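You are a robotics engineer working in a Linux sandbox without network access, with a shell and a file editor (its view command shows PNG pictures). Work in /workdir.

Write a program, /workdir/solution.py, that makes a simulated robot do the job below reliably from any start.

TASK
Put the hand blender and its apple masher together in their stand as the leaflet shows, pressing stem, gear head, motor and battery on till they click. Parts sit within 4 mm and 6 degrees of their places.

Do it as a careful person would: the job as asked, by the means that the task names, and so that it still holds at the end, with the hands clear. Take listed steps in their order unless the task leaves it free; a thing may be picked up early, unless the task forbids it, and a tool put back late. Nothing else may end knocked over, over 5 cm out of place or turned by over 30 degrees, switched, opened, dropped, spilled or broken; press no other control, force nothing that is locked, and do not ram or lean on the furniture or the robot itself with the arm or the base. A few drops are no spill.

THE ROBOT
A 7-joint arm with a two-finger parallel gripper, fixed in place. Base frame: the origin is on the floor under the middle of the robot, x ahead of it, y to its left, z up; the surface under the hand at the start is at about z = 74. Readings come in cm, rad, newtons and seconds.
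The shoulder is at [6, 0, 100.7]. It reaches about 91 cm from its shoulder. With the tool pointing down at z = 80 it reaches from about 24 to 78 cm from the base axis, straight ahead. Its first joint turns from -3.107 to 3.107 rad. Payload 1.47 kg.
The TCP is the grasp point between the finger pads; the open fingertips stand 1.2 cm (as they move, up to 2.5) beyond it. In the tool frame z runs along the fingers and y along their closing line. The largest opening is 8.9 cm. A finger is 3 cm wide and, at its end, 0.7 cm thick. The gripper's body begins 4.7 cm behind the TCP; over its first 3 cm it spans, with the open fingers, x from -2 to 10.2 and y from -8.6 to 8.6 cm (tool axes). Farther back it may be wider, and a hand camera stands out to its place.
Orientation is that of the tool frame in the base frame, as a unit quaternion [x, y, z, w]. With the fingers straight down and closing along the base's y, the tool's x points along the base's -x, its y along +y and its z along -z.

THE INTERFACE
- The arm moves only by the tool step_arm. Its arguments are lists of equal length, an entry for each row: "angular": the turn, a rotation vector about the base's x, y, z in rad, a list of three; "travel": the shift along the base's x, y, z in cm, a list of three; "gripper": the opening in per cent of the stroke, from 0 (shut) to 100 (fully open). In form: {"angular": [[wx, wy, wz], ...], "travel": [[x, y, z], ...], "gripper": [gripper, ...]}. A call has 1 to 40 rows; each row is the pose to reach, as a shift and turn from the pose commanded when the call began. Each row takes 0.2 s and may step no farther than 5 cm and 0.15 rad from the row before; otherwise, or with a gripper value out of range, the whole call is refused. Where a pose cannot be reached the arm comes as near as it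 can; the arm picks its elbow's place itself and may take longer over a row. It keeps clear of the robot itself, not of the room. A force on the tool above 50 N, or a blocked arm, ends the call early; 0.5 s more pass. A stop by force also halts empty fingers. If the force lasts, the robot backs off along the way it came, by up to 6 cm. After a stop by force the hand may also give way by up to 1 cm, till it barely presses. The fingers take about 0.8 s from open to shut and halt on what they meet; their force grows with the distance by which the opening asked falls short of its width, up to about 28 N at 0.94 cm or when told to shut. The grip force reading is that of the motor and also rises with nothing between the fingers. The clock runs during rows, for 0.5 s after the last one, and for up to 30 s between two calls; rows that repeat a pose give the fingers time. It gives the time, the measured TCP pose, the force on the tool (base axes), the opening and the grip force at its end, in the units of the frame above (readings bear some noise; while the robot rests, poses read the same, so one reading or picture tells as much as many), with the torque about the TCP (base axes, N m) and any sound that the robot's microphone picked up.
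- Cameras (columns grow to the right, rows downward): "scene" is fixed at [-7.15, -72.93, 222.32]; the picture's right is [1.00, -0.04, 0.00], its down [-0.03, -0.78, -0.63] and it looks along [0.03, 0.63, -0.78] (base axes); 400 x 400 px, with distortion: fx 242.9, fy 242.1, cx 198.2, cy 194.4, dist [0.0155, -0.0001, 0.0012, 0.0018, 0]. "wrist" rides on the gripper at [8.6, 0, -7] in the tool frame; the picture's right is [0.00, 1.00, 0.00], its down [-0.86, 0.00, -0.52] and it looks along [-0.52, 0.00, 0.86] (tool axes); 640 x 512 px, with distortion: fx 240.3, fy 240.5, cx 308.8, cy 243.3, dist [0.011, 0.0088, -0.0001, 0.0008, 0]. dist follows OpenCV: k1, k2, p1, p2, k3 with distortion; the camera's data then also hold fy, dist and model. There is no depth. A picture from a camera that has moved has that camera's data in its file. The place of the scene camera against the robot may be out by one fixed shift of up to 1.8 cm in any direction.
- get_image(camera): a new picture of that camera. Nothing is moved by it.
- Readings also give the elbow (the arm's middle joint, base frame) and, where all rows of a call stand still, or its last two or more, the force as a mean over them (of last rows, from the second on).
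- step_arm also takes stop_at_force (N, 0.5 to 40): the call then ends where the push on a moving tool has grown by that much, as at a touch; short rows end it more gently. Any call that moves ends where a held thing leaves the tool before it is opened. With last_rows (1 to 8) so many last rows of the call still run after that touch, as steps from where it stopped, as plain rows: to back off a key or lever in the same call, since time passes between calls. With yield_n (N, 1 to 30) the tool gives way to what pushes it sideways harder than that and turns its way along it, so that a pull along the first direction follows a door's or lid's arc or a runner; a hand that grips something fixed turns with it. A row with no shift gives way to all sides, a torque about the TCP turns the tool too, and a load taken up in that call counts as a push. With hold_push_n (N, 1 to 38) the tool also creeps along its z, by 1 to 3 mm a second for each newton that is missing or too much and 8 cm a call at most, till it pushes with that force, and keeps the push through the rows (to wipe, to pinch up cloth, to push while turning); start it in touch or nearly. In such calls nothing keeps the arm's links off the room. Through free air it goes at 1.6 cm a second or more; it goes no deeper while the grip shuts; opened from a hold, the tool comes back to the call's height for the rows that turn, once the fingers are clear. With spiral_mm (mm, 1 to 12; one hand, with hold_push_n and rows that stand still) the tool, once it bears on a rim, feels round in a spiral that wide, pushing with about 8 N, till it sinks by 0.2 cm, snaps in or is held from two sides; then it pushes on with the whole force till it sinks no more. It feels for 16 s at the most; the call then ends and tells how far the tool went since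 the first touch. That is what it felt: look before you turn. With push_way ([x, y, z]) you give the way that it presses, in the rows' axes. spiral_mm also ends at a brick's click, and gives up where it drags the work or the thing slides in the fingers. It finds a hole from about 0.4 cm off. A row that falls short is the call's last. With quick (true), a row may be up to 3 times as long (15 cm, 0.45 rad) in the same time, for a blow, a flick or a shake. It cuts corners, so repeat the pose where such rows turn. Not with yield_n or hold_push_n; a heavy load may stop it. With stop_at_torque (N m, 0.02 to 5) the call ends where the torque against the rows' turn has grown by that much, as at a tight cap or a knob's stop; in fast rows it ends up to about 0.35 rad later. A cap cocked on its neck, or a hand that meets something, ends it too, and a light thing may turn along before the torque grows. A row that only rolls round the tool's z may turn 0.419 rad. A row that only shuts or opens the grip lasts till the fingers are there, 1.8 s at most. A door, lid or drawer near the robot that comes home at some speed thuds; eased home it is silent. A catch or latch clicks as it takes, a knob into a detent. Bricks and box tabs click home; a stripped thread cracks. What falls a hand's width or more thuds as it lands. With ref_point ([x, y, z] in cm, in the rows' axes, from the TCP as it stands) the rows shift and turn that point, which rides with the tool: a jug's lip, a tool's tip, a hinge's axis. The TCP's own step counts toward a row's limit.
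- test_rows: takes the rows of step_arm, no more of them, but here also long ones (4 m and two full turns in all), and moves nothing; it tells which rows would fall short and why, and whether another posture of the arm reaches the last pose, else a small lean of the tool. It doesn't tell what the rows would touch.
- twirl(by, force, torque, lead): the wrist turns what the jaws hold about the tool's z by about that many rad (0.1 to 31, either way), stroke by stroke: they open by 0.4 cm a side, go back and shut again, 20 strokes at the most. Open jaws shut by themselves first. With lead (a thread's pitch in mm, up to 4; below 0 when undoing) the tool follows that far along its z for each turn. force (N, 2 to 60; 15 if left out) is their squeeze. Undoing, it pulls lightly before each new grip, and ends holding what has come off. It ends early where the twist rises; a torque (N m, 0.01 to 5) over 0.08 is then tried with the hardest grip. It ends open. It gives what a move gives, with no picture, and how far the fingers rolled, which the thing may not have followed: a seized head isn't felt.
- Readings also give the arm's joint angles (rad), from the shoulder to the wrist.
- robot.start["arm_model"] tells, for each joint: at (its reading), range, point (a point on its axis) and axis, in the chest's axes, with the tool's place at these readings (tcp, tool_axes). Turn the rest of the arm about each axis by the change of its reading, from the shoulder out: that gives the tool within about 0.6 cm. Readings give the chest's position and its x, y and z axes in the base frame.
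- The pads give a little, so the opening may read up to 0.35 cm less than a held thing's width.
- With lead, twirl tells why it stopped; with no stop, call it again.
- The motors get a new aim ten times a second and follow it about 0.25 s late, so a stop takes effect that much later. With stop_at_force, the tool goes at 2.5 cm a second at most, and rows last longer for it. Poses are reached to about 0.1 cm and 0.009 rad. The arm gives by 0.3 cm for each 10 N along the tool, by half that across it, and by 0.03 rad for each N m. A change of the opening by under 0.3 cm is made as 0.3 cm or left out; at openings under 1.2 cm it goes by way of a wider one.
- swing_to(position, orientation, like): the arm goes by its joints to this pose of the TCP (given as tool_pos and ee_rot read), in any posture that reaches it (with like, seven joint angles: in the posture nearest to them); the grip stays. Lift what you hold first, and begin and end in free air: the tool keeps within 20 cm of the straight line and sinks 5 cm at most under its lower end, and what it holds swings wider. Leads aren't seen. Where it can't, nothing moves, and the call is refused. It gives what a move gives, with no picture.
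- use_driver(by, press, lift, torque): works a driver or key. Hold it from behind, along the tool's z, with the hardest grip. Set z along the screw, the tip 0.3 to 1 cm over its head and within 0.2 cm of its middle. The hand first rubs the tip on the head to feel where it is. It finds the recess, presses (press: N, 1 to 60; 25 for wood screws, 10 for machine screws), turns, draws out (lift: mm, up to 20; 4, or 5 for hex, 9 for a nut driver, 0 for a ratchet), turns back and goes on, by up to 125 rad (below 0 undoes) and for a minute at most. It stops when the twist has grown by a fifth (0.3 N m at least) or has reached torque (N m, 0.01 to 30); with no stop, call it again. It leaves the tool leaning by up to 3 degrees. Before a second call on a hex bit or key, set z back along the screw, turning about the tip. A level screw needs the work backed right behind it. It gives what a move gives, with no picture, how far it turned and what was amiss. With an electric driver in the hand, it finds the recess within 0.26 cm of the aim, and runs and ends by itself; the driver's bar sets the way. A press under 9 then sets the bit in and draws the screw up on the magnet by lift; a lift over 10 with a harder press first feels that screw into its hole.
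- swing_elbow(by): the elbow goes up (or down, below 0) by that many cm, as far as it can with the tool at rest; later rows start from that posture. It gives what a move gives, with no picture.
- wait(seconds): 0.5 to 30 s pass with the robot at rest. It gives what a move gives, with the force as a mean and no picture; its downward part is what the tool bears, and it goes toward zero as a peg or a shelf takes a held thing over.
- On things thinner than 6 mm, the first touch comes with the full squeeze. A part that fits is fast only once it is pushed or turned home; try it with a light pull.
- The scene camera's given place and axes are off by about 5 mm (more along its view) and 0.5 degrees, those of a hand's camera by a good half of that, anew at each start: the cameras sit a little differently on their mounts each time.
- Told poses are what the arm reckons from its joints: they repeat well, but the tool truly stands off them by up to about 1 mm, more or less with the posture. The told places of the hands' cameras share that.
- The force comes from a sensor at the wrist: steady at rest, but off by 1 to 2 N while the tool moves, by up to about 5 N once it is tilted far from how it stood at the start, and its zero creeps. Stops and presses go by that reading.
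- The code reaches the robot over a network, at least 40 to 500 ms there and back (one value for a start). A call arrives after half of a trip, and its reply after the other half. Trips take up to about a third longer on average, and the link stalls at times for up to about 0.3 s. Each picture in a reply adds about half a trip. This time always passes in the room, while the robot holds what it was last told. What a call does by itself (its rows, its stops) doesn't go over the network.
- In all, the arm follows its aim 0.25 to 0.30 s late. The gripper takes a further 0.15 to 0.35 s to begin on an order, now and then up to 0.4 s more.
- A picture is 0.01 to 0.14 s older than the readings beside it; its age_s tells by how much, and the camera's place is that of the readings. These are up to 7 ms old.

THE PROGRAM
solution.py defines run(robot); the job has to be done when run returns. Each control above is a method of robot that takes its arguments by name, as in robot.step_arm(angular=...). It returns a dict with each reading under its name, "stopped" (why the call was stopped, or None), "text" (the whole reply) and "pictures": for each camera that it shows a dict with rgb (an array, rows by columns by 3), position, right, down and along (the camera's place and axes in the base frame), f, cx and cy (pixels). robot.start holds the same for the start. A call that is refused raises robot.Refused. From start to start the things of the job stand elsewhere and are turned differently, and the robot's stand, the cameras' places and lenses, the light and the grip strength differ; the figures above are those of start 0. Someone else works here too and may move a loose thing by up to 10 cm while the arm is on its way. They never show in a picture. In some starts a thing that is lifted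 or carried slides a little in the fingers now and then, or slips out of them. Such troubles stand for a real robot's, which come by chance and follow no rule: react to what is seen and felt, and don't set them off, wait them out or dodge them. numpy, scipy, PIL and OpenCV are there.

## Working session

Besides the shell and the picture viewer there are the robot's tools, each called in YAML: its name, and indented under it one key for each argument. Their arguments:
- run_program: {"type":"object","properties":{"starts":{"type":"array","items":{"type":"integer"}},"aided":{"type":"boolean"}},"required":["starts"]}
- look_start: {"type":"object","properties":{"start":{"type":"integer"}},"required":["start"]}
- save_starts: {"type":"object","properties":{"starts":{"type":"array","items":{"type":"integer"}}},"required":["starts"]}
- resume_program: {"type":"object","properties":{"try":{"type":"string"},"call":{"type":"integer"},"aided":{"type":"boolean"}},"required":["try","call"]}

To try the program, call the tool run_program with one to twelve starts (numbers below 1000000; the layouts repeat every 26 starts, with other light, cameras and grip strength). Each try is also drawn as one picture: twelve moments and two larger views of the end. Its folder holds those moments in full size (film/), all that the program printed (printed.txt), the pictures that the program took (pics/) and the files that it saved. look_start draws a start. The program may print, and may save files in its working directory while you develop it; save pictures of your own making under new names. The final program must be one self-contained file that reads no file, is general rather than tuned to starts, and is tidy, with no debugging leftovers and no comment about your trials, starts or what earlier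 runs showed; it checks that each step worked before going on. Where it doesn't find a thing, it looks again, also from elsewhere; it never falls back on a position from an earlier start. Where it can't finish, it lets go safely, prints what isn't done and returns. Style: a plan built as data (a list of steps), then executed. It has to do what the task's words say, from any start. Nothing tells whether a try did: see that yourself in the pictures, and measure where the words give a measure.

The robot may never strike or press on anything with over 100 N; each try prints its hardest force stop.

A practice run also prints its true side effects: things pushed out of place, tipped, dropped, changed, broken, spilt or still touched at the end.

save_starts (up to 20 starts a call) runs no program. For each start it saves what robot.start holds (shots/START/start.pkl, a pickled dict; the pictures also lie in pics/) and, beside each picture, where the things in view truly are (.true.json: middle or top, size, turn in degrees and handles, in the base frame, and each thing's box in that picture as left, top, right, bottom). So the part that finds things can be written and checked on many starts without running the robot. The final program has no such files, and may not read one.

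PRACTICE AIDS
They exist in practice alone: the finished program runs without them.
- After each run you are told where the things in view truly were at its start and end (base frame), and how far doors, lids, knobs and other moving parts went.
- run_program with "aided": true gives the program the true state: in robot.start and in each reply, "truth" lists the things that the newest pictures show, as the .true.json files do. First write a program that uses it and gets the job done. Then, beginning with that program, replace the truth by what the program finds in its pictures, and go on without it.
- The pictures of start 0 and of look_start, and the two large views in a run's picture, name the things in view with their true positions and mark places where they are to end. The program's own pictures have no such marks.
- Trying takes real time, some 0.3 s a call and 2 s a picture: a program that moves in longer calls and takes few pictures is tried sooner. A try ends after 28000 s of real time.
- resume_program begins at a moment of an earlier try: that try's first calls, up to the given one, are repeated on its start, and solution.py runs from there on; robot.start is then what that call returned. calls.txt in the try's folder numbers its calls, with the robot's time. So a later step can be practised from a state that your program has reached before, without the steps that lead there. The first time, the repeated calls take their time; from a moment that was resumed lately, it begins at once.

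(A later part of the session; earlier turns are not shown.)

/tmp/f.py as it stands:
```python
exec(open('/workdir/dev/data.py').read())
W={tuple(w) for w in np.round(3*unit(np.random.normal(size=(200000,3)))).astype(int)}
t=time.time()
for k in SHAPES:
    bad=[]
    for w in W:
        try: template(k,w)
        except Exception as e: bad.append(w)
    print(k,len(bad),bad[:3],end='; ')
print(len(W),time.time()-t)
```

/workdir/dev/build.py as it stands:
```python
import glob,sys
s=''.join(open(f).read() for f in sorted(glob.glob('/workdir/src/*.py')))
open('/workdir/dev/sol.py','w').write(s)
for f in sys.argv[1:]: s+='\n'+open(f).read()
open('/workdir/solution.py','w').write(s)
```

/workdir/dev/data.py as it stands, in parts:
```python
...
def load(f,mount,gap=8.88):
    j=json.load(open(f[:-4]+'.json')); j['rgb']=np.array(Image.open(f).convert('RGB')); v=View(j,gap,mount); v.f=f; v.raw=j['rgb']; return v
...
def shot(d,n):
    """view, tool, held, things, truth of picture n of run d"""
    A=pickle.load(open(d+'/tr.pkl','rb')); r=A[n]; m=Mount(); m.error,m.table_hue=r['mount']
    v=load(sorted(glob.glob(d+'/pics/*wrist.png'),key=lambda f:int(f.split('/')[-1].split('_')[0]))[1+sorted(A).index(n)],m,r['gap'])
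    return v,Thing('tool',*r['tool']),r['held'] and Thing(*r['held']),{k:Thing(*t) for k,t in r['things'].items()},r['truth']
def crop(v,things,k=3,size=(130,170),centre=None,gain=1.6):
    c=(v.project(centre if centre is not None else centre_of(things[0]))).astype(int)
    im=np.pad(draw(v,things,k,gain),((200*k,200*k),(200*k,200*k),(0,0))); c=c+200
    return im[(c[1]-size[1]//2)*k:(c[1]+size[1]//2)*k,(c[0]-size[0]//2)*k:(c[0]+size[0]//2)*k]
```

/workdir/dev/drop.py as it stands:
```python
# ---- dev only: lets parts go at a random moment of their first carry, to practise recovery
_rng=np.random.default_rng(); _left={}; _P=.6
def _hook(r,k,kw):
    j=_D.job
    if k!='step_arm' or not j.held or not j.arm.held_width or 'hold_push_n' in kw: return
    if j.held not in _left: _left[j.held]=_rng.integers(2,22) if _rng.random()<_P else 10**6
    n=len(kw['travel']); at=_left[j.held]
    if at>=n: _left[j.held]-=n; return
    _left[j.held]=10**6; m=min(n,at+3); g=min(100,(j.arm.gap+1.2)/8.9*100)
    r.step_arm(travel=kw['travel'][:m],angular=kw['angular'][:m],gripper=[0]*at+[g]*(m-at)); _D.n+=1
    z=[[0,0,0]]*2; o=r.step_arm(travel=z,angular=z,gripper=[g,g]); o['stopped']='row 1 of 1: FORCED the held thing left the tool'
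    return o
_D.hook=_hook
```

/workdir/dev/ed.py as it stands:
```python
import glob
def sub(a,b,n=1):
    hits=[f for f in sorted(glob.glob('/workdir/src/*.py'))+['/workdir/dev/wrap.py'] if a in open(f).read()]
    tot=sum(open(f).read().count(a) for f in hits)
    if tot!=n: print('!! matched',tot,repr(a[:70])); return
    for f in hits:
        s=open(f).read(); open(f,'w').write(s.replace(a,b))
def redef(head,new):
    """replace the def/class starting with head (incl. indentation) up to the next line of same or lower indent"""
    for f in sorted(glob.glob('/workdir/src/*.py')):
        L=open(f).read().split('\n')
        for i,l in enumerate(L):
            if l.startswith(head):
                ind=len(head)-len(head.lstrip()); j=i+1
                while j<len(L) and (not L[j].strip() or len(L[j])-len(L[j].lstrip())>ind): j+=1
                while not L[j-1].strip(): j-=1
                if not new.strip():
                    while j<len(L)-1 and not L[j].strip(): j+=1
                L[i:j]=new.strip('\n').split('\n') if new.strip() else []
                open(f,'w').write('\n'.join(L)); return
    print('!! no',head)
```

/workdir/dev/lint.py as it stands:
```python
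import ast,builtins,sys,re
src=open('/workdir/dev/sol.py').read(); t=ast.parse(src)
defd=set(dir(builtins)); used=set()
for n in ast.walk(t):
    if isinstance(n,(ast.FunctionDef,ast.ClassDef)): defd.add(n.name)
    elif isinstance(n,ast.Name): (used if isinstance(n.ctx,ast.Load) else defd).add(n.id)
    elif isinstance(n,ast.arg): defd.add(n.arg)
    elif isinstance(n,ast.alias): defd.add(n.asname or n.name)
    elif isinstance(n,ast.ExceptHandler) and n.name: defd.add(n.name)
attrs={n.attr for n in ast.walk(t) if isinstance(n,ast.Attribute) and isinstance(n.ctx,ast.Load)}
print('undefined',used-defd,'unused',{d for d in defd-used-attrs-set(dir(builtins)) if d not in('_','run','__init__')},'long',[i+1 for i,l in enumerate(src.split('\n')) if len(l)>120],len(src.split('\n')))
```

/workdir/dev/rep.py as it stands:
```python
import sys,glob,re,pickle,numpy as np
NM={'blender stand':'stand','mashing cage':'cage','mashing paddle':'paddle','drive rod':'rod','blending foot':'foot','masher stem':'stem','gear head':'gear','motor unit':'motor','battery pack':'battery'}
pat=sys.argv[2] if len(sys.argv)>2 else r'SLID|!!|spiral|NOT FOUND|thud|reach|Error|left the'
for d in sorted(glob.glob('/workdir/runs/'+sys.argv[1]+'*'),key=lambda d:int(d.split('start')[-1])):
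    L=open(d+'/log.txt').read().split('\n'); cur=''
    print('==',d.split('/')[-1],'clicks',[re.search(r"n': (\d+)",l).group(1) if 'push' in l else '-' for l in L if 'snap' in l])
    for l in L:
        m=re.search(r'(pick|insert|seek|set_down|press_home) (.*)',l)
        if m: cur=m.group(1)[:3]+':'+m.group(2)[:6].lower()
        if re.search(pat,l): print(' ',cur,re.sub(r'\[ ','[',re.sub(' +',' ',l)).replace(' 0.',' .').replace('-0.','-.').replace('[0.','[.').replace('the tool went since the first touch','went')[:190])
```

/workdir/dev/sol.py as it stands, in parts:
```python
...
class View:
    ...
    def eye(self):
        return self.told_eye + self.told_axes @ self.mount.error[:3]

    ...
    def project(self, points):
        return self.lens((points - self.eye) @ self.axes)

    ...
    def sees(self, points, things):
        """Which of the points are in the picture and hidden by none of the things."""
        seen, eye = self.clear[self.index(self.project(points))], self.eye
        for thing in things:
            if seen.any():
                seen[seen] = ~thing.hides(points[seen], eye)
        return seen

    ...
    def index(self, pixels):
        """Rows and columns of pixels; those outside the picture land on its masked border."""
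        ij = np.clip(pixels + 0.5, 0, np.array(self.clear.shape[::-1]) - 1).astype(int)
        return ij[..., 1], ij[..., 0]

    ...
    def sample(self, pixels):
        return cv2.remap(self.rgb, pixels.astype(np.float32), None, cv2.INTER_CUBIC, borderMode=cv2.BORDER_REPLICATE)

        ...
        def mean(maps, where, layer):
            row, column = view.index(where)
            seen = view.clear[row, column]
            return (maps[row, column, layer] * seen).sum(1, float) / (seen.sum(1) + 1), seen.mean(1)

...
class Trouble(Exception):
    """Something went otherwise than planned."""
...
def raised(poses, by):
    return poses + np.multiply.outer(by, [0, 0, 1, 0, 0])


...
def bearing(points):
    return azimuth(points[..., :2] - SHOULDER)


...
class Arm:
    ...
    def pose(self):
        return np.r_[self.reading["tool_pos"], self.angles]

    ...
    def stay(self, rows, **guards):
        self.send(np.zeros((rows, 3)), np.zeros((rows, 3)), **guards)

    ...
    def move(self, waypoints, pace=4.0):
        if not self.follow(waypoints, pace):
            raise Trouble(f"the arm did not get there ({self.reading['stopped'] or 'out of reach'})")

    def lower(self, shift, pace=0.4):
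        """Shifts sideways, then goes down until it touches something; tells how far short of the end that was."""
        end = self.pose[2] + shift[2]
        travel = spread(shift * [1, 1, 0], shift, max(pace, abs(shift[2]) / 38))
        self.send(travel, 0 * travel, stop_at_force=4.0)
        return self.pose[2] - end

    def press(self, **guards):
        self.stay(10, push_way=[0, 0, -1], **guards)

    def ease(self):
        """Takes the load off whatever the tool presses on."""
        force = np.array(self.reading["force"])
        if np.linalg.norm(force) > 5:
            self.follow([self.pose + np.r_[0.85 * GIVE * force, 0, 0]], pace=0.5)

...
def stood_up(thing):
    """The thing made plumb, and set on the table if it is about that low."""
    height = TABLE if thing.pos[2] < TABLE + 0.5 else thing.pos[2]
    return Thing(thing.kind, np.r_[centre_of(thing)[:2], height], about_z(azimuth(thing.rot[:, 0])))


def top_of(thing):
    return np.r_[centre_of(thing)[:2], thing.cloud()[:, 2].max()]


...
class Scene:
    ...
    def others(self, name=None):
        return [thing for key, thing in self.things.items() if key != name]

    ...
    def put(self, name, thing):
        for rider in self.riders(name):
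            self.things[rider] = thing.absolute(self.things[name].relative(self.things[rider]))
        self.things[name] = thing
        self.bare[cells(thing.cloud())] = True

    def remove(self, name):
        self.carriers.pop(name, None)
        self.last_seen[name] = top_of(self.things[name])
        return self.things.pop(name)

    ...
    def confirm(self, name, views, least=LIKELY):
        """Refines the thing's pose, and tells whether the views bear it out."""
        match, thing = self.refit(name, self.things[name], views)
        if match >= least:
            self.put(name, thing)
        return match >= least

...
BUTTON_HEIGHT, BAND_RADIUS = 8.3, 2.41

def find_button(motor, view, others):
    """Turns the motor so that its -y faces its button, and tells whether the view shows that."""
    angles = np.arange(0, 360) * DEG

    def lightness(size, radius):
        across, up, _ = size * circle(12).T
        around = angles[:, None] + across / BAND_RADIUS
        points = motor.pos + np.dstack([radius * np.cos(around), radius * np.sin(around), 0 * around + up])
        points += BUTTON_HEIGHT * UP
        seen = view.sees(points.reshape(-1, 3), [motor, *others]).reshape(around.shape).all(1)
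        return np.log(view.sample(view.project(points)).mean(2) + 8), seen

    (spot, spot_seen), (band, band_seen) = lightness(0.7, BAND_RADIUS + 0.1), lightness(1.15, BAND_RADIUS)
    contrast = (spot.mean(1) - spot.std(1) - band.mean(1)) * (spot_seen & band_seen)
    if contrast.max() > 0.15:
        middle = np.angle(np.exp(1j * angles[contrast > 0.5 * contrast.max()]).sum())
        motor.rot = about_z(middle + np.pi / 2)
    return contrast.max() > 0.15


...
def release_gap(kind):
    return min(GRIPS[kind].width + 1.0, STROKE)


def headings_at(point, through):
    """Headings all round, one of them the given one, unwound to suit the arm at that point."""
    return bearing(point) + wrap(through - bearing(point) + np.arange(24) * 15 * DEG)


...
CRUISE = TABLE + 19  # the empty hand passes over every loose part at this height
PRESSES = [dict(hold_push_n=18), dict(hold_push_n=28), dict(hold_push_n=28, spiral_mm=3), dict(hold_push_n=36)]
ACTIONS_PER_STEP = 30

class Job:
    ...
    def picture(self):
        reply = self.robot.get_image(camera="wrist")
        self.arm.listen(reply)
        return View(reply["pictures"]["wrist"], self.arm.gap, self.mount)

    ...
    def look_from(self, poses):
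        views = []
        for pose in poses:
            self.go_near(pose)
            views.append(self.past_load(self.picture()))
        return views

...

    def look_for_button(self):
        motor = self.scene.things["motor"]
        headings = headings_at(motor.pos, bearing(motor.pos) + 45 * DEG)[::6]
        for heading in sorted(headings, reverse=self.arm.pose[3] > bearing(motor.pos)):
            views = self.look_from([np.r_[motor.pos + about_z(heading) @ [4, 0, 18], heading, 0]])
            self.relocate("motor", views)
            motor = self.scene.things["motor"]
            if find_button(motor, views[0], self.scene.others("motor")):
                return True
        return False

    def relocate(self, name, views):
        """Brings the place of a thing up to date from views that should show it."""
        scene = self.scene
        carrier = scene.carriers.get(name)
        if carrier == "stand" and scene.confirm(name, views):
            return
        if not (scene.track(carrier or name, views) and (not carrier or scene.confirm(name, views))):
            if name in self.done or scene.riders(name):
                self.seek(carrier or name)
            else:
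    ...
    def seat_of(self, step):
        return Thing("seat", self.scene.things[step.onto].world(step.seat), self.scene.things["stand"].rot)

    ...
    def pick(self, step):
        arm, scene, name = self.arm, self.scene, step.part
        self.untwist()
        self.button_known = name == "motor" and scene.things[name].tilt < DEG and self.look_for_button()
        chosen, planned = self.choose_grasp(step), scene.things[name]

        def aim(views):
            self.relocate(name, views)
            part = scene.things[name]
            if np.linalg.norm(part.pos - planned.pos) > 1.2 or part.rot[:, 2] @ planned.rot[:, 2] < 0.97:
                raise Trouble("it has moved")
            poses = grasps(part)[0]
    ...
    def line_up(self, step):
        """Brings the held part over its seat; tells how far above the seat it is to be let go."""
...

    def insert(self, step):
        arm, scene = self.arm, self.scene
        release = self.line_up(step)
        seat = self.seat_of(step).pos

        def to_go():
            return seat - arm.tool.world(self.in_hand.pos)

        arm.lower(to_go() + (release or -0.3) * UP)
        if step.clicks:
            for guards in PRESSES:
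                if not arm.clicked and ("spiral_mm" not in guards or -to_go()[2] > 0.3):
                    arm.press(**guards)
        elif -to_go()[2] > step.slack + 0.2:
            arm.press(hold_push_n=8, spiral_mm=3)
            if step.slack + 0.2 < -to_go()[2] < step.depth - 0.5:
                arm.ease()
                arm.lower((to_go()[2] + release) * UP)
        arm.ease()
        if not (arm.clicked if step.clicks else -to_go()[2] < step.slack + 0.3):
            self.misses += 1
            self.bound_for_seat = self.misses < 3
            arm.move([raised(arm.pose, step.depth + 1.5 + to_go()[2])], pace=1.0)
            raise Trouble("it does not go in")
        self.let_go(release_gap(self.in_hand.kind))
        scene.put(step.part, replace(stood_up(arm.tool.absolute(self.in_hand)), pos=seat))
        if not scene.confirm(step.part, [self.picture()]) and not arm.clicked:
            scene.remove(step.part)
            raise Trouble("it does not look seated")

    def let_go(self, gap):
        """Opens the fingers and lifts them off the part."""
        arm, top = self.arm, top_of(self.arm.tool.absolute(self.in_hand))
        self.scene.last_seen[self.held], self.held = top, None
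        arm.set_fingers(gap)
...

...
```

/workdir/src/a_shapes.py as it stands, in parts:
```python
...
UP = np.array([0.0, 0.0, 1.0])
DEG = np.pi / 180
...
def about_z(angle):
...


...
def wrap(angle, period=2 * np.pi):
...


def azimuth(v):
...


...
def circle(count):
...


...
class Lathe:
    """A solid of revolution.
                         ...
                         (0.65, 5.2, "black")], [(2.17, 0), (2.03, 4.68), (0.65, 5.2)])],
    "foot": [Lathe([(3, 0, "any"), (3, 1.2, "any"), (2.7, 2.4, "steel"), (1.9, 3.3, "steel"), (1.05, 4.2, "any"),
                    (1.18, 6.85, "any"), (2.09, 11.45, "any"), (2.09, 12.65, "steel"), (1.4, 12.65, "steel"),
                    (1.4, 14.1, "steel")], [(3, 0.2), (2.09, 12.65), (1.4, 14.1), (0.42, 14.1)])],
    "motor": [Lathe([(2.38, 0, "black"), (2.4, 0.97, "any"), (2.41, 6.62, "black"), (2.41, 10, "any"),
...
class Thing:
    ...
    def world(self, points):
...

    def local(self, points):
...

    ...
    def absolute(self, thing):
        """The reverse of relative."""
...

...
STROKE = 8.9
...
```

```bash
cd /workdir && python3 dev/rep.py '01[45]' 'SLID|spiral|fit q 0.[0-3]|left the' | cut -c1-190; cat > /tmp/v1.py <<'EOF'
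exec(open('/workdir/dev/data.py').read())
ims=[]
for d,n in [('015_start4',k) for k in (127,129,131,133,141)]:
    v,tool,h,T,tr=shot('runs/'+d,n); m=T['motor']
    print(n,azimuth(v.eye-m.pos)/DEG,np.linalg.norm((v.eye-m.pos)[:2]),v.eye[2])
    ims.append(crop(v,[m],2,(170,120)))
Image.fromarray(np.hstack(ims)).save('/tmp/a.png')
EOF
python3 /tmp/v1.py
```

```text
== 015_start0 clicks ['28', '18', '28', '18']
  ins:cage  32 92.7 . step_ {'hold_push_n': 8, 'spiral_mm': 3} [54.05, 6.44, 78.83] F [.0, -.3, .2] gap 8.0 row 10: it sank and bears again, or is held from {'went': [-.31, -.13, .03]}
  ins:paddle  53 137.9 check_hold q .36 [-.04 . 4.2 ] .2 | fit q .39 d [-.02 .02 . ] .4 | err [.04 .13 .13] tilt .2/1 yaw 158/-81.0 [.7s]
== 014_start0 clicks ['28']
== 014_start3 clicks []
  ins:stem  57 135.3 . step_ {} [63.76, -26.13, 88.5] F [.3, .0, -.3] gap .0 row 9: the held thing left the tool; the commande 
== 015_start3 clicks ['28', '18', '28', '18']
  ins:paddle  46 114.7 check_hold q .27 [.08 -. 4.27] -.1 | fit q .36 d [-. -.02 -.03] -.2 | err [.04 .08 .03] tilt .3/0 yaw 58/65.0 [.8s]
  ins:paddle  47 117.0 . step_ {'stop_at_force': 4.0} [60.13, -12.46, 82.67] F [.4, .0, .1] gap .0 row 5: the held thing left the tool; the commande 
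  ins:foot 112 261.3 check_hold SLID q .63 [.08 -.1 12.77] -.4 | fit q .63 d [-. -. -.] -.4 | err [.06 .15 -.08] tilt .4/0 [.5s]
  ins:foot 116 270.5 check_hold SLID q .63 [.08 .05 12.55] -.4 | fit q .63 d [-. .01 . ] -.4 | err [.02 .12 -.06] tilt .1/0 
== 014_start4 clicks []
  ins:cage  32 92.4 check_hold SLID q .74 [-.08 -.07 3.58] .4 | fit q .74 d [-.01 -. .01] .5 | err [.03 .06 .11] tilt .2/0 
  ins:cage  33 95.5 . step_ {} [66.71, 14.26, 83.83] F [-.3, .4, -.2] gap 4.64 row 7: the held thing left the tool; the commande 
== 015_start4 clicks ['28', '18', '28', '18']
  ins:gear h  91 218.8 check_hold q .31 [-1.56 -. 3.45] 29.8 | fit q .34 d [-.03 -.05 -.03] 29.9 | err [.01 .01 .04] tilt .2/0 [.7s]
== 014_start5 clicks ['28']
== 014_start8 clicks ['28']
== 014_start9 clicks ['28']
== 014_start10 clicks ['28']
== 014_start11 clicks ['28']
== 015_start12 clicks ['28', '18']
  ins:paddle  46 140.9 . step_ {'hold_push_n': 8, 'spiral_mm': 3} [60.58, 10.37, 80.03] F [-1.6, -2.2, 10.6] gap 1.67 {'went': [-.14, -.14, -.01]}
  ins:gear h  89 238.3 check_hold SLID q .62 [-.04 -.01 4.27] -.4 | fit q .62 d [-. -. .01] -.4 | err [-.04 .1 -.06] tilt .4/0 
  ins:foot 108 286.7 . step_ {} [47.21, 26.83, 88.21] F [.2, .1, .0] gap .0 row 5: the held thing left the tool; the commande 
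== 014_start12 clicks []
  ins:stem  55 141.1 . step_ {} [67.57, -20.39, 88.12] F [.2, .5, .1] gap .0 row 5: the held thing left the tool; the commande 
== 014_start13 clicks ['28']
== 015_start14 clicks ['28', '18', '28', '18']
  ins:paddle  46 117.0 . step_ {'hold_push_n': 8, 'spiral_mm': 3} [53.95, 6.75, 80.12] F [-.1, .6, 1.3] gap 1.68 row 10: it sank and bears again, or is held from {'went': [-.03, -.43, .02]}
  ins:gear h  87 195.7 . step_ {} [42.74, 30.46, 91.28] F [.1, .2, -.1] gap 1.88 row 5: the held thing left the tool; the commande 
== 015_start15 clicks ['28', '18', '28', '18']
  ins:cage  31 85.6 . step_ {} [60.82, 1.33, 81.2] F [-.3, .0, .3] gap 6.84 row 7: the held thing left the tool; the commande 
  ins:motor 156 329.6 check_hold SLID q .38 [.44 -.07 11.68] -2.2 | fit q .44 d [.13 -.07 -.02] -2.8 | err [.13 -.21 .14] tilt 2.1/5 yaw -152/-153.0 [.8s]
127 171.8289926871356 12.632879720971305 98.94442407709032
129 81.48401748192227 12.834277705003345 99.05483164687716
131 -8.117886443189246 12.750785519116768 99.03486766619815
133 -97.8580822246637 12.721528364544922 98.92386659182745
141 171.14865631809909 12.688815652800791 99.06491396051084
```

View /tmp/a.png

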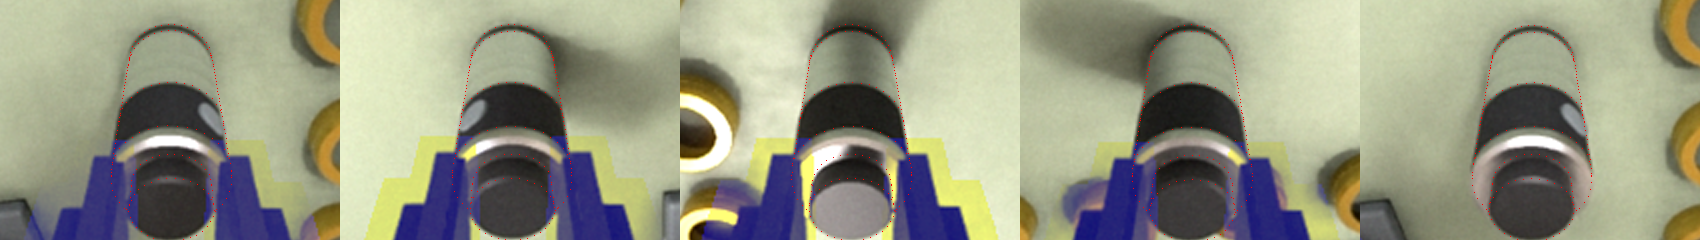

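```bash
cd /workdir && sed -n '/pick MOTOR/,/pick BATT/p' runs/015_start15/log.txt | cut -c1-170 | tail -17; for s in 12 14; do sed -n '/pick PADDLE/,/pick STEM/p' runs/015_start$s/log.txt | cut -c1-170 | tail -12; done; grep -c SLID runs/015*/log.txt
```

```text
150  315.8  refit motor v1 q 0.69 [38.   16.72 73.98] d [0.02 0.06 0.  ] err [ 0.    0.02 -0.02] tilt 0.0/0 yaw -166/-168.0 
152  318.6  refit motor v1 q 0.66 [38.   16.68 73.98] d [-0.   -0.03 -0.  ] err [ 0.   -0.02 -0.02] tilt 0.0/0 yaw -166/-168.0 
152  318.6  refit motor v2 q 0.70 [38.   16.7  73.98] d [-0.   -0.02  0.  ] err [ 0.   -0.   -0.02] tilt 0.0/0 yaw -166/-168.0 
153  322.3  . step_ {'stop_at_force': 4.0} [37.97, 16.63, 83.87] F [-0.2, 0.5, 0.4] gap 6.75  
154  324.5  set_fingers 0.0 -> 4.77 F [-0.1, 0.6, 0.5] 
154  324.5 insert MOTOR
156  329.6   check_hold SLID q 0.38 [ 0.44 -0.07 11.68] -2.2 | fit q 0.44 d [ 0.13 -0.07 -0.02] -2.8 | err [ 0.13 -0.21  0.14] tilt 2.1/5 yaw -152/-153.0 [0.8s]
156  329.6   refit foot v1 q 0.83 [50.92 -3.5  75.4 ] d [0.02 0.03 0.  ] err [0.02 0.1  0.  ] tilt 0.0/0 
158  332.5   check_hold  q 0.39 [ 0.44 -0.07 11.68] -2.2 | fit q 0.47 d [ 0.2  -0.07 -0.04] -3.0 | err [ 0.15 -0.19  0.03] tilt 0.5/3 yaw -153/-154.0 [0.6s]
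158  332.5   refit foot v1 q 0.78 [50.92 -3.48 75.4 ] d [0.01 0.02 0.  ] err [0.02 0.12 0.  ] tilt 0.0/0 
160  335.6   check_hold  q 0.40 [ 0.44 -0.07 11.68] -2.2 | fit q 0.47 d [ 0.13 -0.08 -0.04] -2.8 | err [ 0.07 -0.13  0.1 ] tilt 0.5/3 yaw -153/-154.0 
160  335.6  line_up [ 51.    -3.4  103.39  91.    -2.19] rel 0.0 q [ 0.59 -0.12 -0.61  1.96 -0.11  1.28 -1.57] [2.8s]
161  338.8  . step_ {'stop_at_force': 4.0} [51.01, -3.47, 101.17] F [-0.2, 0.6, -2.6] gap 4.77 row 9: the force on the tool changed by as much a 
162  341.4  . step_ {'hold_push_n': 18} [51.1, -3.46, 99.56] F [-3.8, 0.9, 14.9] gap 4.77  
163  344.0  . step_ {'hold_push_n': 28} [51.23, -3.57, 99.46] F [-4.3, 0.0, 24.1] gap 4.77  {'heard': 'snap'}
167  348.5  refit motor v1 q 0.69 [50.96 -3.54 87.95] d [ 0.04 -0.06 -0.  ] err [0.06 0.06 0.05] tilt 0.0/0 yaw -153/-153.0 
167  348.5 pick BATTERY
 38  106.0  refit paddle v2 q 0.67 [61.81 28.76 73.98] d [-0.01 -0.02  0.  ] err [-0.02  0.15 -0.02] tilt 0.0/0 yaw 14/14.0 
 39  109.2  . step_ {'stop_at_force': 4.0} [61.83, 28.7, 78.23] F [-0.1, -0.2, -0.2] gap 3.81  
 40  111.2  set_fingers 0.0 -> 1.67 F [-0.1, 0.0, 0.1] 
 40  111.2 insert PADDLE
 42  115.1   check_hold  q 0.46 [ 0.04 -0.    4.25] -0.3 | fit q 0.46 d [-0.02  0.01 -0.01] -0.2 | err [0.07 0.03 0.02] tilt 0.1/0 yaw 22/21.0 [0.5s]
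 42  115.1   refit cage v1 q 0.65 [60.65 10.53 75.4 ] d [-0.01  0.07 -0.  ] err [-0.05  0.13 -0.  ] tilt 0.0/0 
 44  118.7   check_hold  q 0.47 [ 0.04 -0.    4.25] -0.3 | fit q 0.46 d [-0.02  0.01  0.  ] -0.2 | err [0.11 0.13 0.01] tilt 0.1/0 yaw 22/21.0 
 44  118.7  line_up [60.66 10.53 84.06 42.06 -0.31] rel 0.0 q [-0.41  0.54  0.7   1.83 -0.43  0.93 -0.26] [1.5s]
 45  122.6  . step_ {'stop_at_force': 4.0} [60.6, 10.48, 81.31] F [0.2, 0.3, -0.2] gap 1.67 row 10: the force on the tool changed by as much  
 46  140.9  . step_ {'hold_push_n': 8, 'spiral_mm': 3} [60.58, 10.37, 80.03] F [-1.6, -2.2, 10.6] gap 1.67  {'the tool went since the first touch': [-0.14, -0.14, -0.01]}
 50  145.8  refit paddle v1 q 0.64 [60.53 10.44 75.8 ] d [-0.12 -0.09 -0.  ] err [ 0.06  0.14 -0.  ] tilt 0.0/0 yaw 22/22.0 
 50  145.8 pick STEM
 38   93.2  refit paddle v2 q 0.77 [30.79 14.03 74.03] d [ 0.01 -0.02 -0.  ] err [-0.02  0.11  0.03] tilt 0.0/0 yaw 1/121.0 
 39   95.8  . step_ {'stop_at_force': 4.0} [30.77, 14.07, 78.32] F [0.3, 0.3, 0.5] gap 3.77  
 40   97.4  set_fingers 0.0 -> 1.68 F [0.2, 0.1, 0.4] 
 40   97.4 insert PADDLE
 42  100.7   check_hold  q 0.25 [0.02 0.   4.29] -0.1 | fit q 0.44 d [-0.02 -0.03 -0.08] -0.1 | err [0.09 0.   0.04] tilt 0.1/1 yaw -39/81.0 
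 42  100.7   refit cage v1 q 0.54 [53.93  7.25 75.44] d [ 0.04  0.04 -0.  ] err [0.03 0.15 0.04] tilt 0.0/0 
 44  103.6   check_hold  q 0.29 [0.02 0.   4.29] -0.1 | fit q 0.40 d [-0.02 -0.03 -0.08] -0.1 | err [ 0.1  -0.02  0.06] tilt 0.2/0 yaw -39/81.0 
 44  103.6  line_up [ 53.95   7.31  84.15 -33.38  -0.11] rel 0.0 q [-0.41  0.26  0.57  2.15 -0.2   0.78  0.88] [1.3s]
 45  106.7  . step_ {'stop_at_force': 4.0} [53.91, 7.28, 81.51] F [0.0, -0.5, 0.8] gap 1.68 row 10: the force on the tool changed by as much  
 46  117.0  . step_ {'hold_push_n': 8, 'spiral_mm': 3} [53.95, 6.75, 80.12] F [-0.1, 0.6, 1.3] gap 1.68 row 10: it sank and bears again, or is held from  {'the tool went 
 49  119.7  refit paddle v1 q 0.68 [53.91  6.94 75.84] d [-0.02 -0.31 -0.  ] err [0.03 0.12 0.04] tilt 0.0/0 yaw -38/81.0 
 49  119.7 pick STEM
runs/015_start0/log.txt:0
runs/015_start12/log.txt:1
runs/015_start14/log.txt:0
runs/015_start15/log.txt:1
runs/015_start3/log.txt:2
runs/015_start4/log.txt:0
```

```bash
cd /workdir && cat > /tmp/p8.py <<'EOF'
exec(open('/workdir/dev/ed.py').read())
sub('''[Lathe([(3, 0, "any"), (3, 1.2, "any"), (2.7, 2.4, "steel"), (1.9, 3.3, "steel"), (1.05, 4.2, "any"),
                    (1.18, 6.85, "any"), (2.09, 11.45, "any"), (2.09, 12.65, "steel"), (1.4, 12.65, "steel"),
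                    (1.4, 14.1, "steel")], [''','''[Lathe([(2.9, 0, "any"), (3, 0.2, "any"), (3, 1.2, "any"), (2.7, 2.4, "steel"), (1.9, 3.3, "steel"),
                    (1.05, 4.2, "any"), (1.18, 6.85, "any"), (2.09, 11.45, "any"), (2.09, 12.65, "steel"),
                    (1.4, 12.65, "steel"), (1.4, 14.1, "steel")],
                   [''')
redef('def find_button(','''
def button_angle(motor, view, others):
    """Where round its axis the view shows the motor's button, a light spot on a dark band; None if it does not."""
    angles = np.arange(0, 360) * DEG

    def lightness(size, radius):
        """Mean, spread and share in sight of a circle on the band, for each of the angles."""
        across, up, _ = size * circle(12).T
        around = angles[:, None] + across / BAND_RADIUS
        points = np.dstack([radius * np.cos(around), radius * np.sin(around), 0 * around + BUTTON_HEIGHT + up])
        points = motor.world(points)
        seen = view.sees(points.reshape(-1, 3), [motor, *others]).reshape(around.shape)
        values = np.ma.array(np.log(view.sample(view.project(points)).mean(2).clip(0) + 8), mask=~seen)
        return values.mean(1).filled(0), values.std(1).filled(0), seen.mean(1)

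    spot, unevenness, spot_seen = lightness(0.6, BAND_RADIUS + 0.1)
    band, _, band_seen = lightness(1.15, BAND_RADIUS)
    contrast = (spot - unevenness - band) * (spot_seen > 0.9) * (band_seen > 0.55)
    if contrast.max() < 0.2:
        return None
    return np.angle(np.exp(1j * angles[contrast > 0.5 * contrast.max()]).sum())
''')
redef('    def look_for_button(','''
    def look_for_button(self):
        """Looks round the motor; turns its axes so that -y faces the button, and tells whether that is known."""
        scene, motor = self.scene, self.scene.things["motor"]
        band = np.r_[motor.world(BUTTON_HEIGHT * UP)[:2], top_of(motor)[2]]
        self.arm.opening = STROKE
        for heading in sorted(headings_at(band, bearing(band) + 30 * DEG)[::4], reverse=self.arm.pose[3] > bearing(band)):
            views = self.look_from([np.r_[band + about_z(heading) @ [4, 0, 6], heading, 0]])
            self.relocate("motor", views)
            motor = scene.things["motor"]
            angle = button_angle(motor, views[0], scene.others("motor"))
            if angle is not None:
                break
        else:
            if motor.tilt < 60 * DEG:
                return False
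            angle = azimuth(-motor.rot[2])  # it lies on its button
        motor.rot = motor.rot @ about_z(angle + np.pi / 2)
        return True
''')
sub('''self.button_known = name == "motor" and scene.things[name].tilt < DEG and self.look_for_button()''','''self.button_known = name == "motor" and self.look_for_button()''')
sub('''        for heading in sorted(headings_at(band, bearing(band) + 30 * DEG)[::4], reverse=self.arm.pose[3] > bearing(band)):
''','''        headings = bearing(band) + np.arange(-150, 151, 60) * DEG
        for heading in headings if self.arm.pose[3] < bearing(band) else headings[::-1]:
''')
redef('    def insert(','''
    def insert(self, step):
        """Lowers the held part into its seat, presses it home and lets go."""
        arm, scene = self.arm, self.scene
        release = self.line_up(step)
        seat = self.seat_of(step).pos

        def to_go():
            return seat - arm.tool.world(self.in_hand.pos)

        def is_in():
            return arm.clicked if step.clicks else -to_go()[2] < step.slack + 0.3

        arm.lower(to_go() + (release or -0.3) * UP)
        for force, spiral in FIRM_PRESSES if step.clicks else LIGHT_PRESSES:
            if not is_in() and (not spiral or -to_go()[2] > 0.3):
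                arm.press(force, spiral)
        arm.ease()
        if not is_in():
            self.misses += 1
            self.bound_for_seat = self.misses < 3
            arm.move([raised(arm.pose, step.depth + 1.5 + to_go()[2])], pace=1.0)
            raise Trouble("it does not go in")
        stand = scene.things["stand"]
        scene.put("stand", replace(stand, pos=stand.pos - to_go() * [1, 1, 0]))
        part = replace(stood_up(arm.tool.absolute(self.in_hand)), pos=self.seat_of(step).pos)
        self.let_go(release_gap(part.kind))
        scene.put(step.part, part)
        if not scene.confirm(step.part, [self.picture()]) and not arm.clicked:
            scene.remove(step.part)
            raise Trouble("it does not look seated")
''')
redef('    def press(','''
    def press(self, force, spiral):
        """Presses straight down; with a spiral, in mm, it feels round for the hole first."""
        self.stay(10, push_way=[0, 0, -1], hold_push_n=force, **({"spiral_mm": spiral} if spiral else {}))
''')
sub('''PRESSES = [dict(hold_push_n=18), dict(hold_push_n=28), dict(hold_push_n=28, spiral_mm=3), dict(hold_push_n=36)]
''','''# Presses to try in turn: the force, and the width in mm of a spiral that feels for the hole.
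FIRM_PRESSES = [(18, 0), (28, 0), (28, 3), (36, 0)]
LIGHT_PRESSES = [(8, 0), (8, 3), (8, 0)]
''')
EOF
python3 /tmp/p8.py; python3 dev/build.py dev/wrap.py dev/drop.py; python3 dev/lint.py; python3 /tmp/f.py | tail -c 150; cat > /tmp/v1.py <<'EOF'
exec(open('/workdir/dev/data.py').read())
out=[]
for d in sorted(glob.glob('runs/01[135]*')):
    A=pickle.load(open(d+'/tr.pkl','rb'))
    for n,r in sorted(A.items()):
        m=r['things'].get('motor'); t=[x for x in r['truth'] if x['name']=='motor unit']
        if not m or not t or r['held'] or np.linalg.norm(m[1][:2]-r['tool'][0][:2])>6: continue
        v,tool,h,T,tr=shot(d,n); m=T['motor']; a=button_angle(m,v,[]); b=(t[0]['yaw']-90)*DEG
        out.append((round(abs(wrap(b-azimuth(v.eye-m.pos)))/DEG),round(np.linalg.norm((v.eye-m.pos)[:2])),None if a is None else round(wrap(a+azimuth(m.rot[:,0])-b)/DEG)))
print(sorted(out,key=lambda o:o[0]))
EOF
python3 /tmp/v1.py
```

```text
undefined set() unused set() long [] 1583
]; holder 0 []; leaflet 0 []; cage 0 []; paddle 0 []; stem 0 []; rod 0 []; gear head 0 []; foot 0 []; motor 0 []; battery 0 []; 194 6.717077016830444
[(3, 13, 0), (6, 13, 1), (7, 13, -9), (8, 12, 1), (11, 12, 2), (14, 9, 11), (15, 9, 32), (17, 9, -9), (21, 9, -6), (21, 8, 1), (22, 9, -15), (27, 13, -1), (27, 9, -15), (28, 9, 52), (29, 13, 1), (30, 13, 2), (30, 9, -51), (30, 12, -2), (31, 8, -58), (33, 9, 17), (34, 9, 53), (35, 9, 52), (39, 11, -46), (43, 13, 3), (44, 9, -74), (47, 13, 45), (48, 13, -1), (60, 13, 4), (61, 12, -2), (62, 13, None), (72, 11, 1), (76, 9, -67), (79, 9, 115), (79, 12, None), (83, 12, None), (93, 13, None), (97, 13, None), (107, 11, 80), (116, 11, -91), (119, 13, None), (120, 13, None), (121, 10, 47), (126, 8, 133), (126, 9, -91), (132, 13, None), (138, 13, None), (141, 11, -152),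 (143, 9, -165), (143, 9, -128), (146, 7, -139), (149, 13, None), (150, 8, 110), (151, 13, None), (152, 8, -177), (155, 7, -149), (155, 7, -162), (156, 9, 144), (157, 9, 157), (161, 11, 179), (169, 12, None), (172, 11, 169), (172, 12, None), (173, 13, None)]
```

```bash
cd /workdir && cat > /tmp/v2.py <<'EOF'
exec(open('/workdir/dev/data.py').read())
out=[]
for d in sorted(glob.glob('runs/01[135]*')):
    A=pickle.load(open(d+'/tr.pkl','rb'))
    for n,r in sorted(A.items()):
        m=r['things'].get('motor'); t=[x for x in r['truth'] if x['name']=='motor unit']
        if not m or not t or r['held'] or np.linalg.norm(m[1][:2]-r['tool'][0][:2])>6: continue
        v,tool,h,T,tr=shot(d,n); m=T['motor']; a=button_angle(m,v,[]); b=(t[0]['yaw']-90)*DEG
        if np.linalg.norm((v.eye-m.pos)[:2])<10.5: continue
        e=None if a is None else round(wrap(a+azimuth(m.rot[:,0])-b)/DEG)
        A_,Z=np.meshgrid(azimuth(v.eye-m.pos)+np.arange(-80,80)*DEG,np.arange(11,5.5,-.042))
        P=m.pos+np.dstack([2.41*np.cos(A_),2.41*np.sin(A_),Z]); im=np.clip(v.sample(v.project(P))*1.5,0,255).astype('uint8'); im[~v.clear[v.index(v.project(P))],2]=150
        cv2.putText(im,f'{e} {np.linalg.norm((v.eye-m.pos)[:2]):.0f}',(3,125),0,.45,(255,0,0)); out.append(im)
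while len(out)%8: out.append(0*out[0])
Image.fromarray(np.vstack([np.hstack(out[i:i+8]) for i in range(0,len(out),8)])).save('/tmp/a.png')
EOF
python3 /tmp/v2.py
```

```text
(no output)
```

View /tmp/a.png

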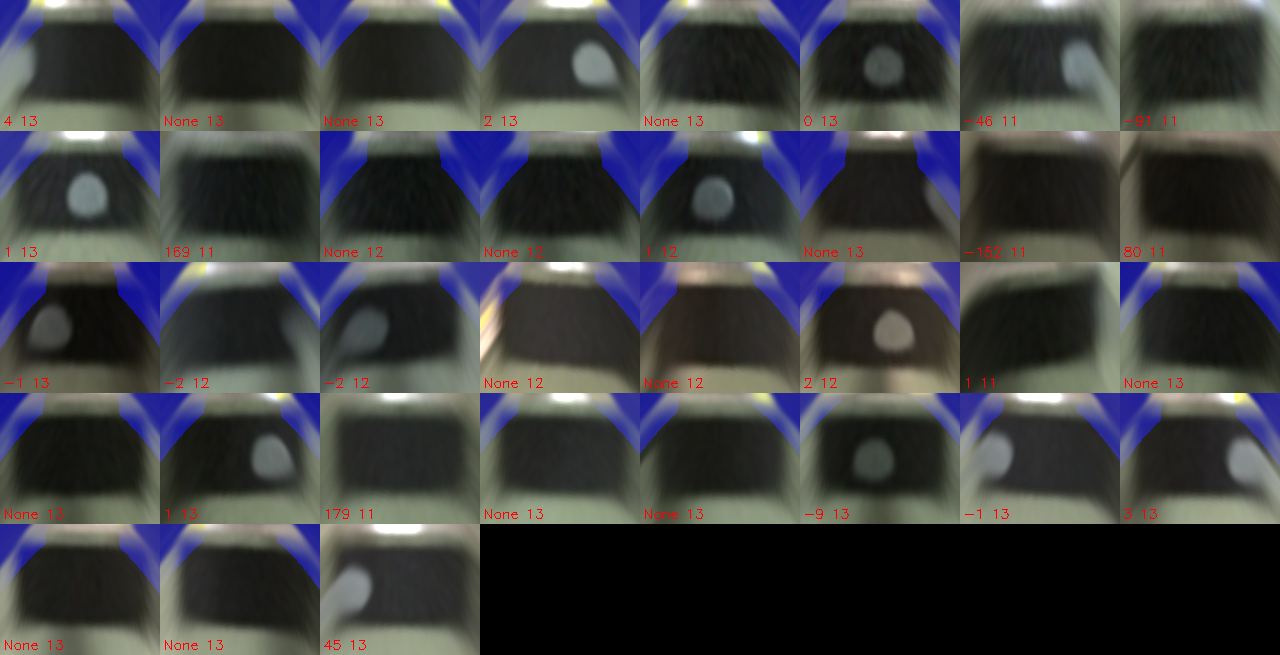

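```bash
cd /workdir && cat > /tmp/p9.py <<'EOF'
exec(open('/workdir/dev/ed.py').read())
redef('def button_angle(','''
def button_angle(motor, view, others):
    """Where round its axis the view shows the motor's button, a light spot on a dark band; None if it does not."""
    angles = azimuth(motor.local(view.eye)) + np.arange(-50, 51) * DEG

    def lightness(size, radius):
        """The lightness round a circle on the band at each of the angles, and whether that is in sight."""
        across, up, _ = size * circle(12).T
        around = angles[:, None] + across / BAND_RADIUS
        points = np.dstack([radius * np.cos(around), radius * np.sin(around), 0 * around + BUTTON_HEIGHT + up])
        points = motor.world(points)
        seen = view.sees(points.reshape(-1, 3), [motor, *others]).reshape(around.shape).mean(1) > 0.8
        return np.log(view.sample(view.project(points)).mean(2).clip(0) + 8), seen

    (spot, spot_seen), (band, band_seen) = lightness(0.65, BAND_RADIUS + 0.1), lightness(1.15, BAND_RADIUS)
    contrast = (spot.mean(1) - spot.std(1) - band.mean(1)) * (spot_seen & band_seen)
    return angles[contrast > 0.5 * contrast.max()].mean() if contrast.max() > 0.15 else None
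''')
EOF
python3 /tmp/p9.py; python3 dev/build.py dev/wrap.py dev/drop.py; python3 dev/lint.py; python3 /tmp/v1.py
```

```text
undefined set() unused set() long [] 1579
[(3, 13, 0), (6, 13, 0), (7, 13, 1), (8, 12, 1), (11, 12, 2), (14, 9, -2), (15, 9, -3), (17, 9, 1), (21, 9, 0), (21, 8, -1), (22, 9, 1), (27, 13, -2), (27, 9, 1), (28, 9, -1), (29, 13, 1), (30, 13, 2), (30, 9, 1), (30, 12, -3), (31, 8, 1), (33, 9, 0), (34, 9, -3), (35, 9, 2), (39, 11, 2), (43, 13, 0), (44, 9, 2), (47, 13, 0), (48, 13, 1), (60, 13, None), (61, 12, None), (62, 13, None), (72, 11, None), (76, 9, None), (79, 9, None), (79, 12, None), (83, 12, None), (93, 13, None), (97, 13, None), (107, 11, None), (116, 11, None), (119, 13, None), (120, 13, None), (121, 10, None), (126, 8, None), (126, 9, None), (132, 13, None), (138, 13, None), (141, 11, None), (143, 9, None), (143, 9, None), (146, 7, None), (149, 13, None), (150, 8, None), (151, 13, None), (152, 8, None), (155, 7, None), (155, 7, None), (156, 9, None), (157, 9, None), (161, 11, None), (169, 12, None), (172, 11, None), (172, 12, None), (173, 13, None)]
```

run_program:
  starts: [16,17,18,19]
  aided: true

```text
start 16: the program ran to its end; ended at 662 s after 141 calls; force stops 0; side effects: none; picture: runs/016_start16/film.png
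truly, at the start (base frame, cm): blender stand middle [55.8, 6.2, 75.9], turned -52.0 degrees; mashing cage middle [43.4, -11.6, 75.8], turned 87.0 degrees; mashing paddle middle [38.3, 15.1, 75.7], turned -21.0 degrees; drive rod middle [35.1, 1.5, 78.7], turned 86.0 degrees; blending foot middle [59.9, 24.0, 81.0], turned -31.0 degrees; drive rod middle [34.7, -4.5, 78.7], turned 86.0 degrees; masher stem middle [62.1, -17.6, 79.6], turned -106.0 degrees; gear head middle [57.9, 33.8, 76.6], turned 123.0 degrees; motor unit middle [35.5, 25.7, 80.0], turned 31.0 degrees; battery pack middle [40.3, -21.5, 76.3], turned -71.0 degrees; rod holder middle [34.9, -1.5, 75.6], turned -94.0 degrees; screw band middle [36.8, 43.9, 75.0], turned 90.0 degrees; screw band middle [45.5, 43.3, 75.0], turned 90.0 degrees
truly, at the end (base frame, cm): blender stand middle [55.8, 6.2, 75.9], turned -52.0 degrees; mashing cage middle [47.1, -7.5, 75.8], turned 172.0 degrees; mashing paddle middle [38.3, 15.1, 75.7], turned -21.0 degrees; drive rod middle [35.1, 1.5, 78.7], turned 86.0 degrees; blending foot middle [59.9, 24.0, 81.0], turned -31.0 degrees; drive rod middle [34.7, -4.5, 78.7], turned 86.0 degrees; masher stem middle [62.1, -17.6, 79.6], turned -106.0 degrees; gear head middle [57.9, 33.8, 76.6], turned 123.0 degrees; motor unit middle [35.5, 25.7, 80.0], turned 31.0 degrees; battery pack middle [40.3, -21.5, 76.3], turned -71.0 degrees; rod holder middle [34.9, -1.5, 75.6], turned -94.0 degrees
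cage: it slipped out of the fingers
cage: the hand cannot get at it
cage: the hand cannot get at it
cage: the hand cannot get at it
cage: the hand cannot get at it
cage: the hand cannot get at it
cage: the hand cannot get at it
cage: the hand cannot get at it
cage: the hand cannot get at it
cage: the hand cannot get at it
cage: the hand cannot get at it
The cage could not be put in its place.
Not done: cage onto stand, paddle onto cage, stem onto cage, first rod onto stem, gear head onto stem, foot onto stand, second rod onto foot, motor onto foot, battery onto motor
calls 141 t 662.4

start 17: the program ran to its end; ended at 463 s after 186 calls; force stops 0; side effects: none; picture: runs/016_start17/film.png
truly, at the start (base frame, cm): blender stand middle [44.2, -12.7, 75.9], turned -100.0 degrees; mashing cage middle [44.0, 8.9, 75.8], turned -94.0 degrees; mashing paddle middle [36.0, 20.5, 75.7], turned -49.0 degrees; drive rod middle [32.5, -9.8, 78.7], turned 86.0 degrees; blending foot middle [46.3, 22.5, 81.0], turned -91.0 degrees; drive rod middle [32.2, -15.8, 78.7], turned 86.0 degrees; masher stem middle [46.4, -31.4, 79.6], turned 115.0 degrees; gear head middle [57.0, 7.7, 76.6], turned 152.0 degrees; motor unit middle [57.2, -2.2, 80.0], turned -76.0 degrees; battery pack middle [56.2, -12.3, 76.3], turned -115.0 degrees; rod holder middle [32.4, -12.8, 75.6], turned -94.0 degrees; leaflet middle [74.1, -8.1, 87.3], turned -84.0 degrees; screw band middle [40.5, 33.3, 75.0], turned 90.0 degrees
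truly, at the end (base frame, cm): blender stand middle [44.2, -12.7, 75.9], turned -100.0 degrees; mashing cage middle [45.1, -7.7, 77.2], turned -99.0 degrees; mashing paddle middle [45.0, -8.5, 77.5], turned -100.0 degrees; drive rod middle [31.9, -9.5, 78.7], turned 83.0 degrees; drive rod middle [32.0, -15.7, 78.7], turned 89.0 degrees; masher stem middle [33.3, -12.1, 78.7], turned 125.0 degrees; gear head middle [57.0, 7.7, 76.6], turned 152.0 degrees; motor unit middle [57.2, -2.2, 80.0], turned -76.0 degrees; battery pack middle [56.2, -12.3, 76.3], turned -115.0 degrees; rod holder middle [32.0, -12.7, 75.6], turned -91.0 degrees
cage: it slipped out of the fingers
paddle: it slipped out of the fingers
stem: it slipped out of the fingers
stem: the hand cannot get at it
stem: the hand cannot get at it
stem: the hand cannot get at it
stem: the hand cannot get at it
stem: the hand cannot get at it
stem: the hand cannot get at it
stem: the hand cannot get at it
stem: the hand cannot get at it
stem: the hand cannot get at it
stem: the hand cannot get at it
stem: the hand cannot get at it
stem: the hand cannot get at it
stem: the hand cannot get at it
The stem could not be put in its place.
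Not done: stem onto cage, first rod onto stem, gear head onto stem, foot onto stand, second rod onto foot, motor onto foot, battery onto motor
calls 186 t 462.5

start 18: the program ran to its end; ended at 794 s after 334 calls; force stops 0; side effects: none; picture: runs/016_start18/film.png
truly, at the start (base frame, cm): blender stand middle [73.6, 20.7, 75.9], turned 113.0 degrees; mashing cage middle [62.9, -6.6, 75.8], turned 110.0 degrees; mashing paddle middle [58.7, 16.9, 75.7], turned -67.0 degrees; drive rod middle [52.2, 8.7, 78.7], turned 89.0 degrees; blending foot middle [51.4, 36.0, 81.0], turned -131.0 degrees; drive rod middle [52.0, 2.7, 78.7], turned 89.0 degrees; masher stem middle [77.7, -7.2, 79.6], turned -169.0 degrees; gear head middle [63.0, 40.2, 76.6], turned 90.0 degrees; motor unit middle [52.2, 27.3, 80.0], turned -86.0 degrees; battery pack middle [51.2, -15.7, 76.3], turned -15.0 degrees; rod holder middle [52.1, 5.7, 75.6], turned -91.0 degrees
truly, at the end (base frame, cm): blender stand middle [73.6, 20.7, 75.9], turned 113.0 degrees; mashing cage middle [75.7, 16.0, 77.2], turned 89.0 degrees; blending foot middle [71.3, 26.1, 82.4], turned -93.0 degrees; masher stem middle [75.7, 16.0, 84.1], turned -171.0 degrees; gear head middle [75.7, 16.0, 90.7], turned 33.0 degrees; motor unit middle [71.3, 26.1, 93.9], turned 111.0 degrees; battery pack middle [71.3, 26.1, 101.1], turned -114.0 degrees; rod holder middle [52.1, 5.7, 75.6], turned -91.0 degrees
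paddle: it slipped out of the fingers
stem: it slipped out of the fingers
foot: it slipped out of the fingers
foot: it slipped out of the fingers
motor: it slipped out of the fingers
battery: it slipped out of the fingers
The blender and the masher are assembled.
calls 334 t 793.4

start 19: the program ran to its end; ended at 585 s after 238 calls; force stops 0; side effects: none; picture: runs/016_start19/film.png
truly, at the start (base frame, cm): blender stand middle [49.7, 7.3, 75.9], turned -82.0 degrees; mashing cage middle [46.4, -19.3, 75.8], turned 168.0 degrees; mashing paddle middle [60.6, 34.5, 75.7], turned 156.0 degrees; drive rod middle [34.9, 8.3, 78.7], turned 115.0 degrees; blending foot middle [62.5, 22.4, 81.0], turned 173.0 degrees; drive rod middle [37.4, 2.9, 78.7], turned 115.0 degrees; masher stem middle [59.9, -17.0, 79.6], turned -85.0 degrees; gear head middle [53.3, 24.1, 76.6], turned 33.0 degrees; motor unit middle [39.5, 28.1, 80.0], turned 131.0 degrees; battery pack middle [35.2, -12.2, 76.3], turned -126.0 degrees; rod holder middle [36.1, 5.6, 75.6], turned -65.0 degrees; leaflet middle [80.3, 10.4, 87.3], turned -87.0 degrees; screw band middle [45.5, 43.3, 75.0], turned 90.0 degrees; screw band middle [54.2, 43.9, 75.0], turned 90.0 degrees; screw band middle [36.8, 43.9, 75.0], turned 90.0 degrees
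truly, at the end (base frame, cm): blender stand middle [49.7, 7.3, 75.9], turned -82.0 degrees; mashing cage middle [49.1, 12.5, 77.2], turned 179.0 degrees; blending foot middle [50.7, 1.5, 82.4], turned 113.0 degrees; masher stem middle [49.1, 12.5, 84.1], turned -79.0 degrees; gear head middle [49.1, 12.5, 90.7], turned 10.0 degrees; motor unit middle [50.7, 1.5, 93.9], turned -81.0 degrees; battery pack middle [50.7, 1.5, 101.1], turned -126.0 degrees; rod holder middle [36.1, 5.6, 75.6], turned -65.0 degrees
cage: it slipped out of the fingers
motor: it slipped out of the fingers
The blender and the masher are assembled.
calls 238 t 585.1
```

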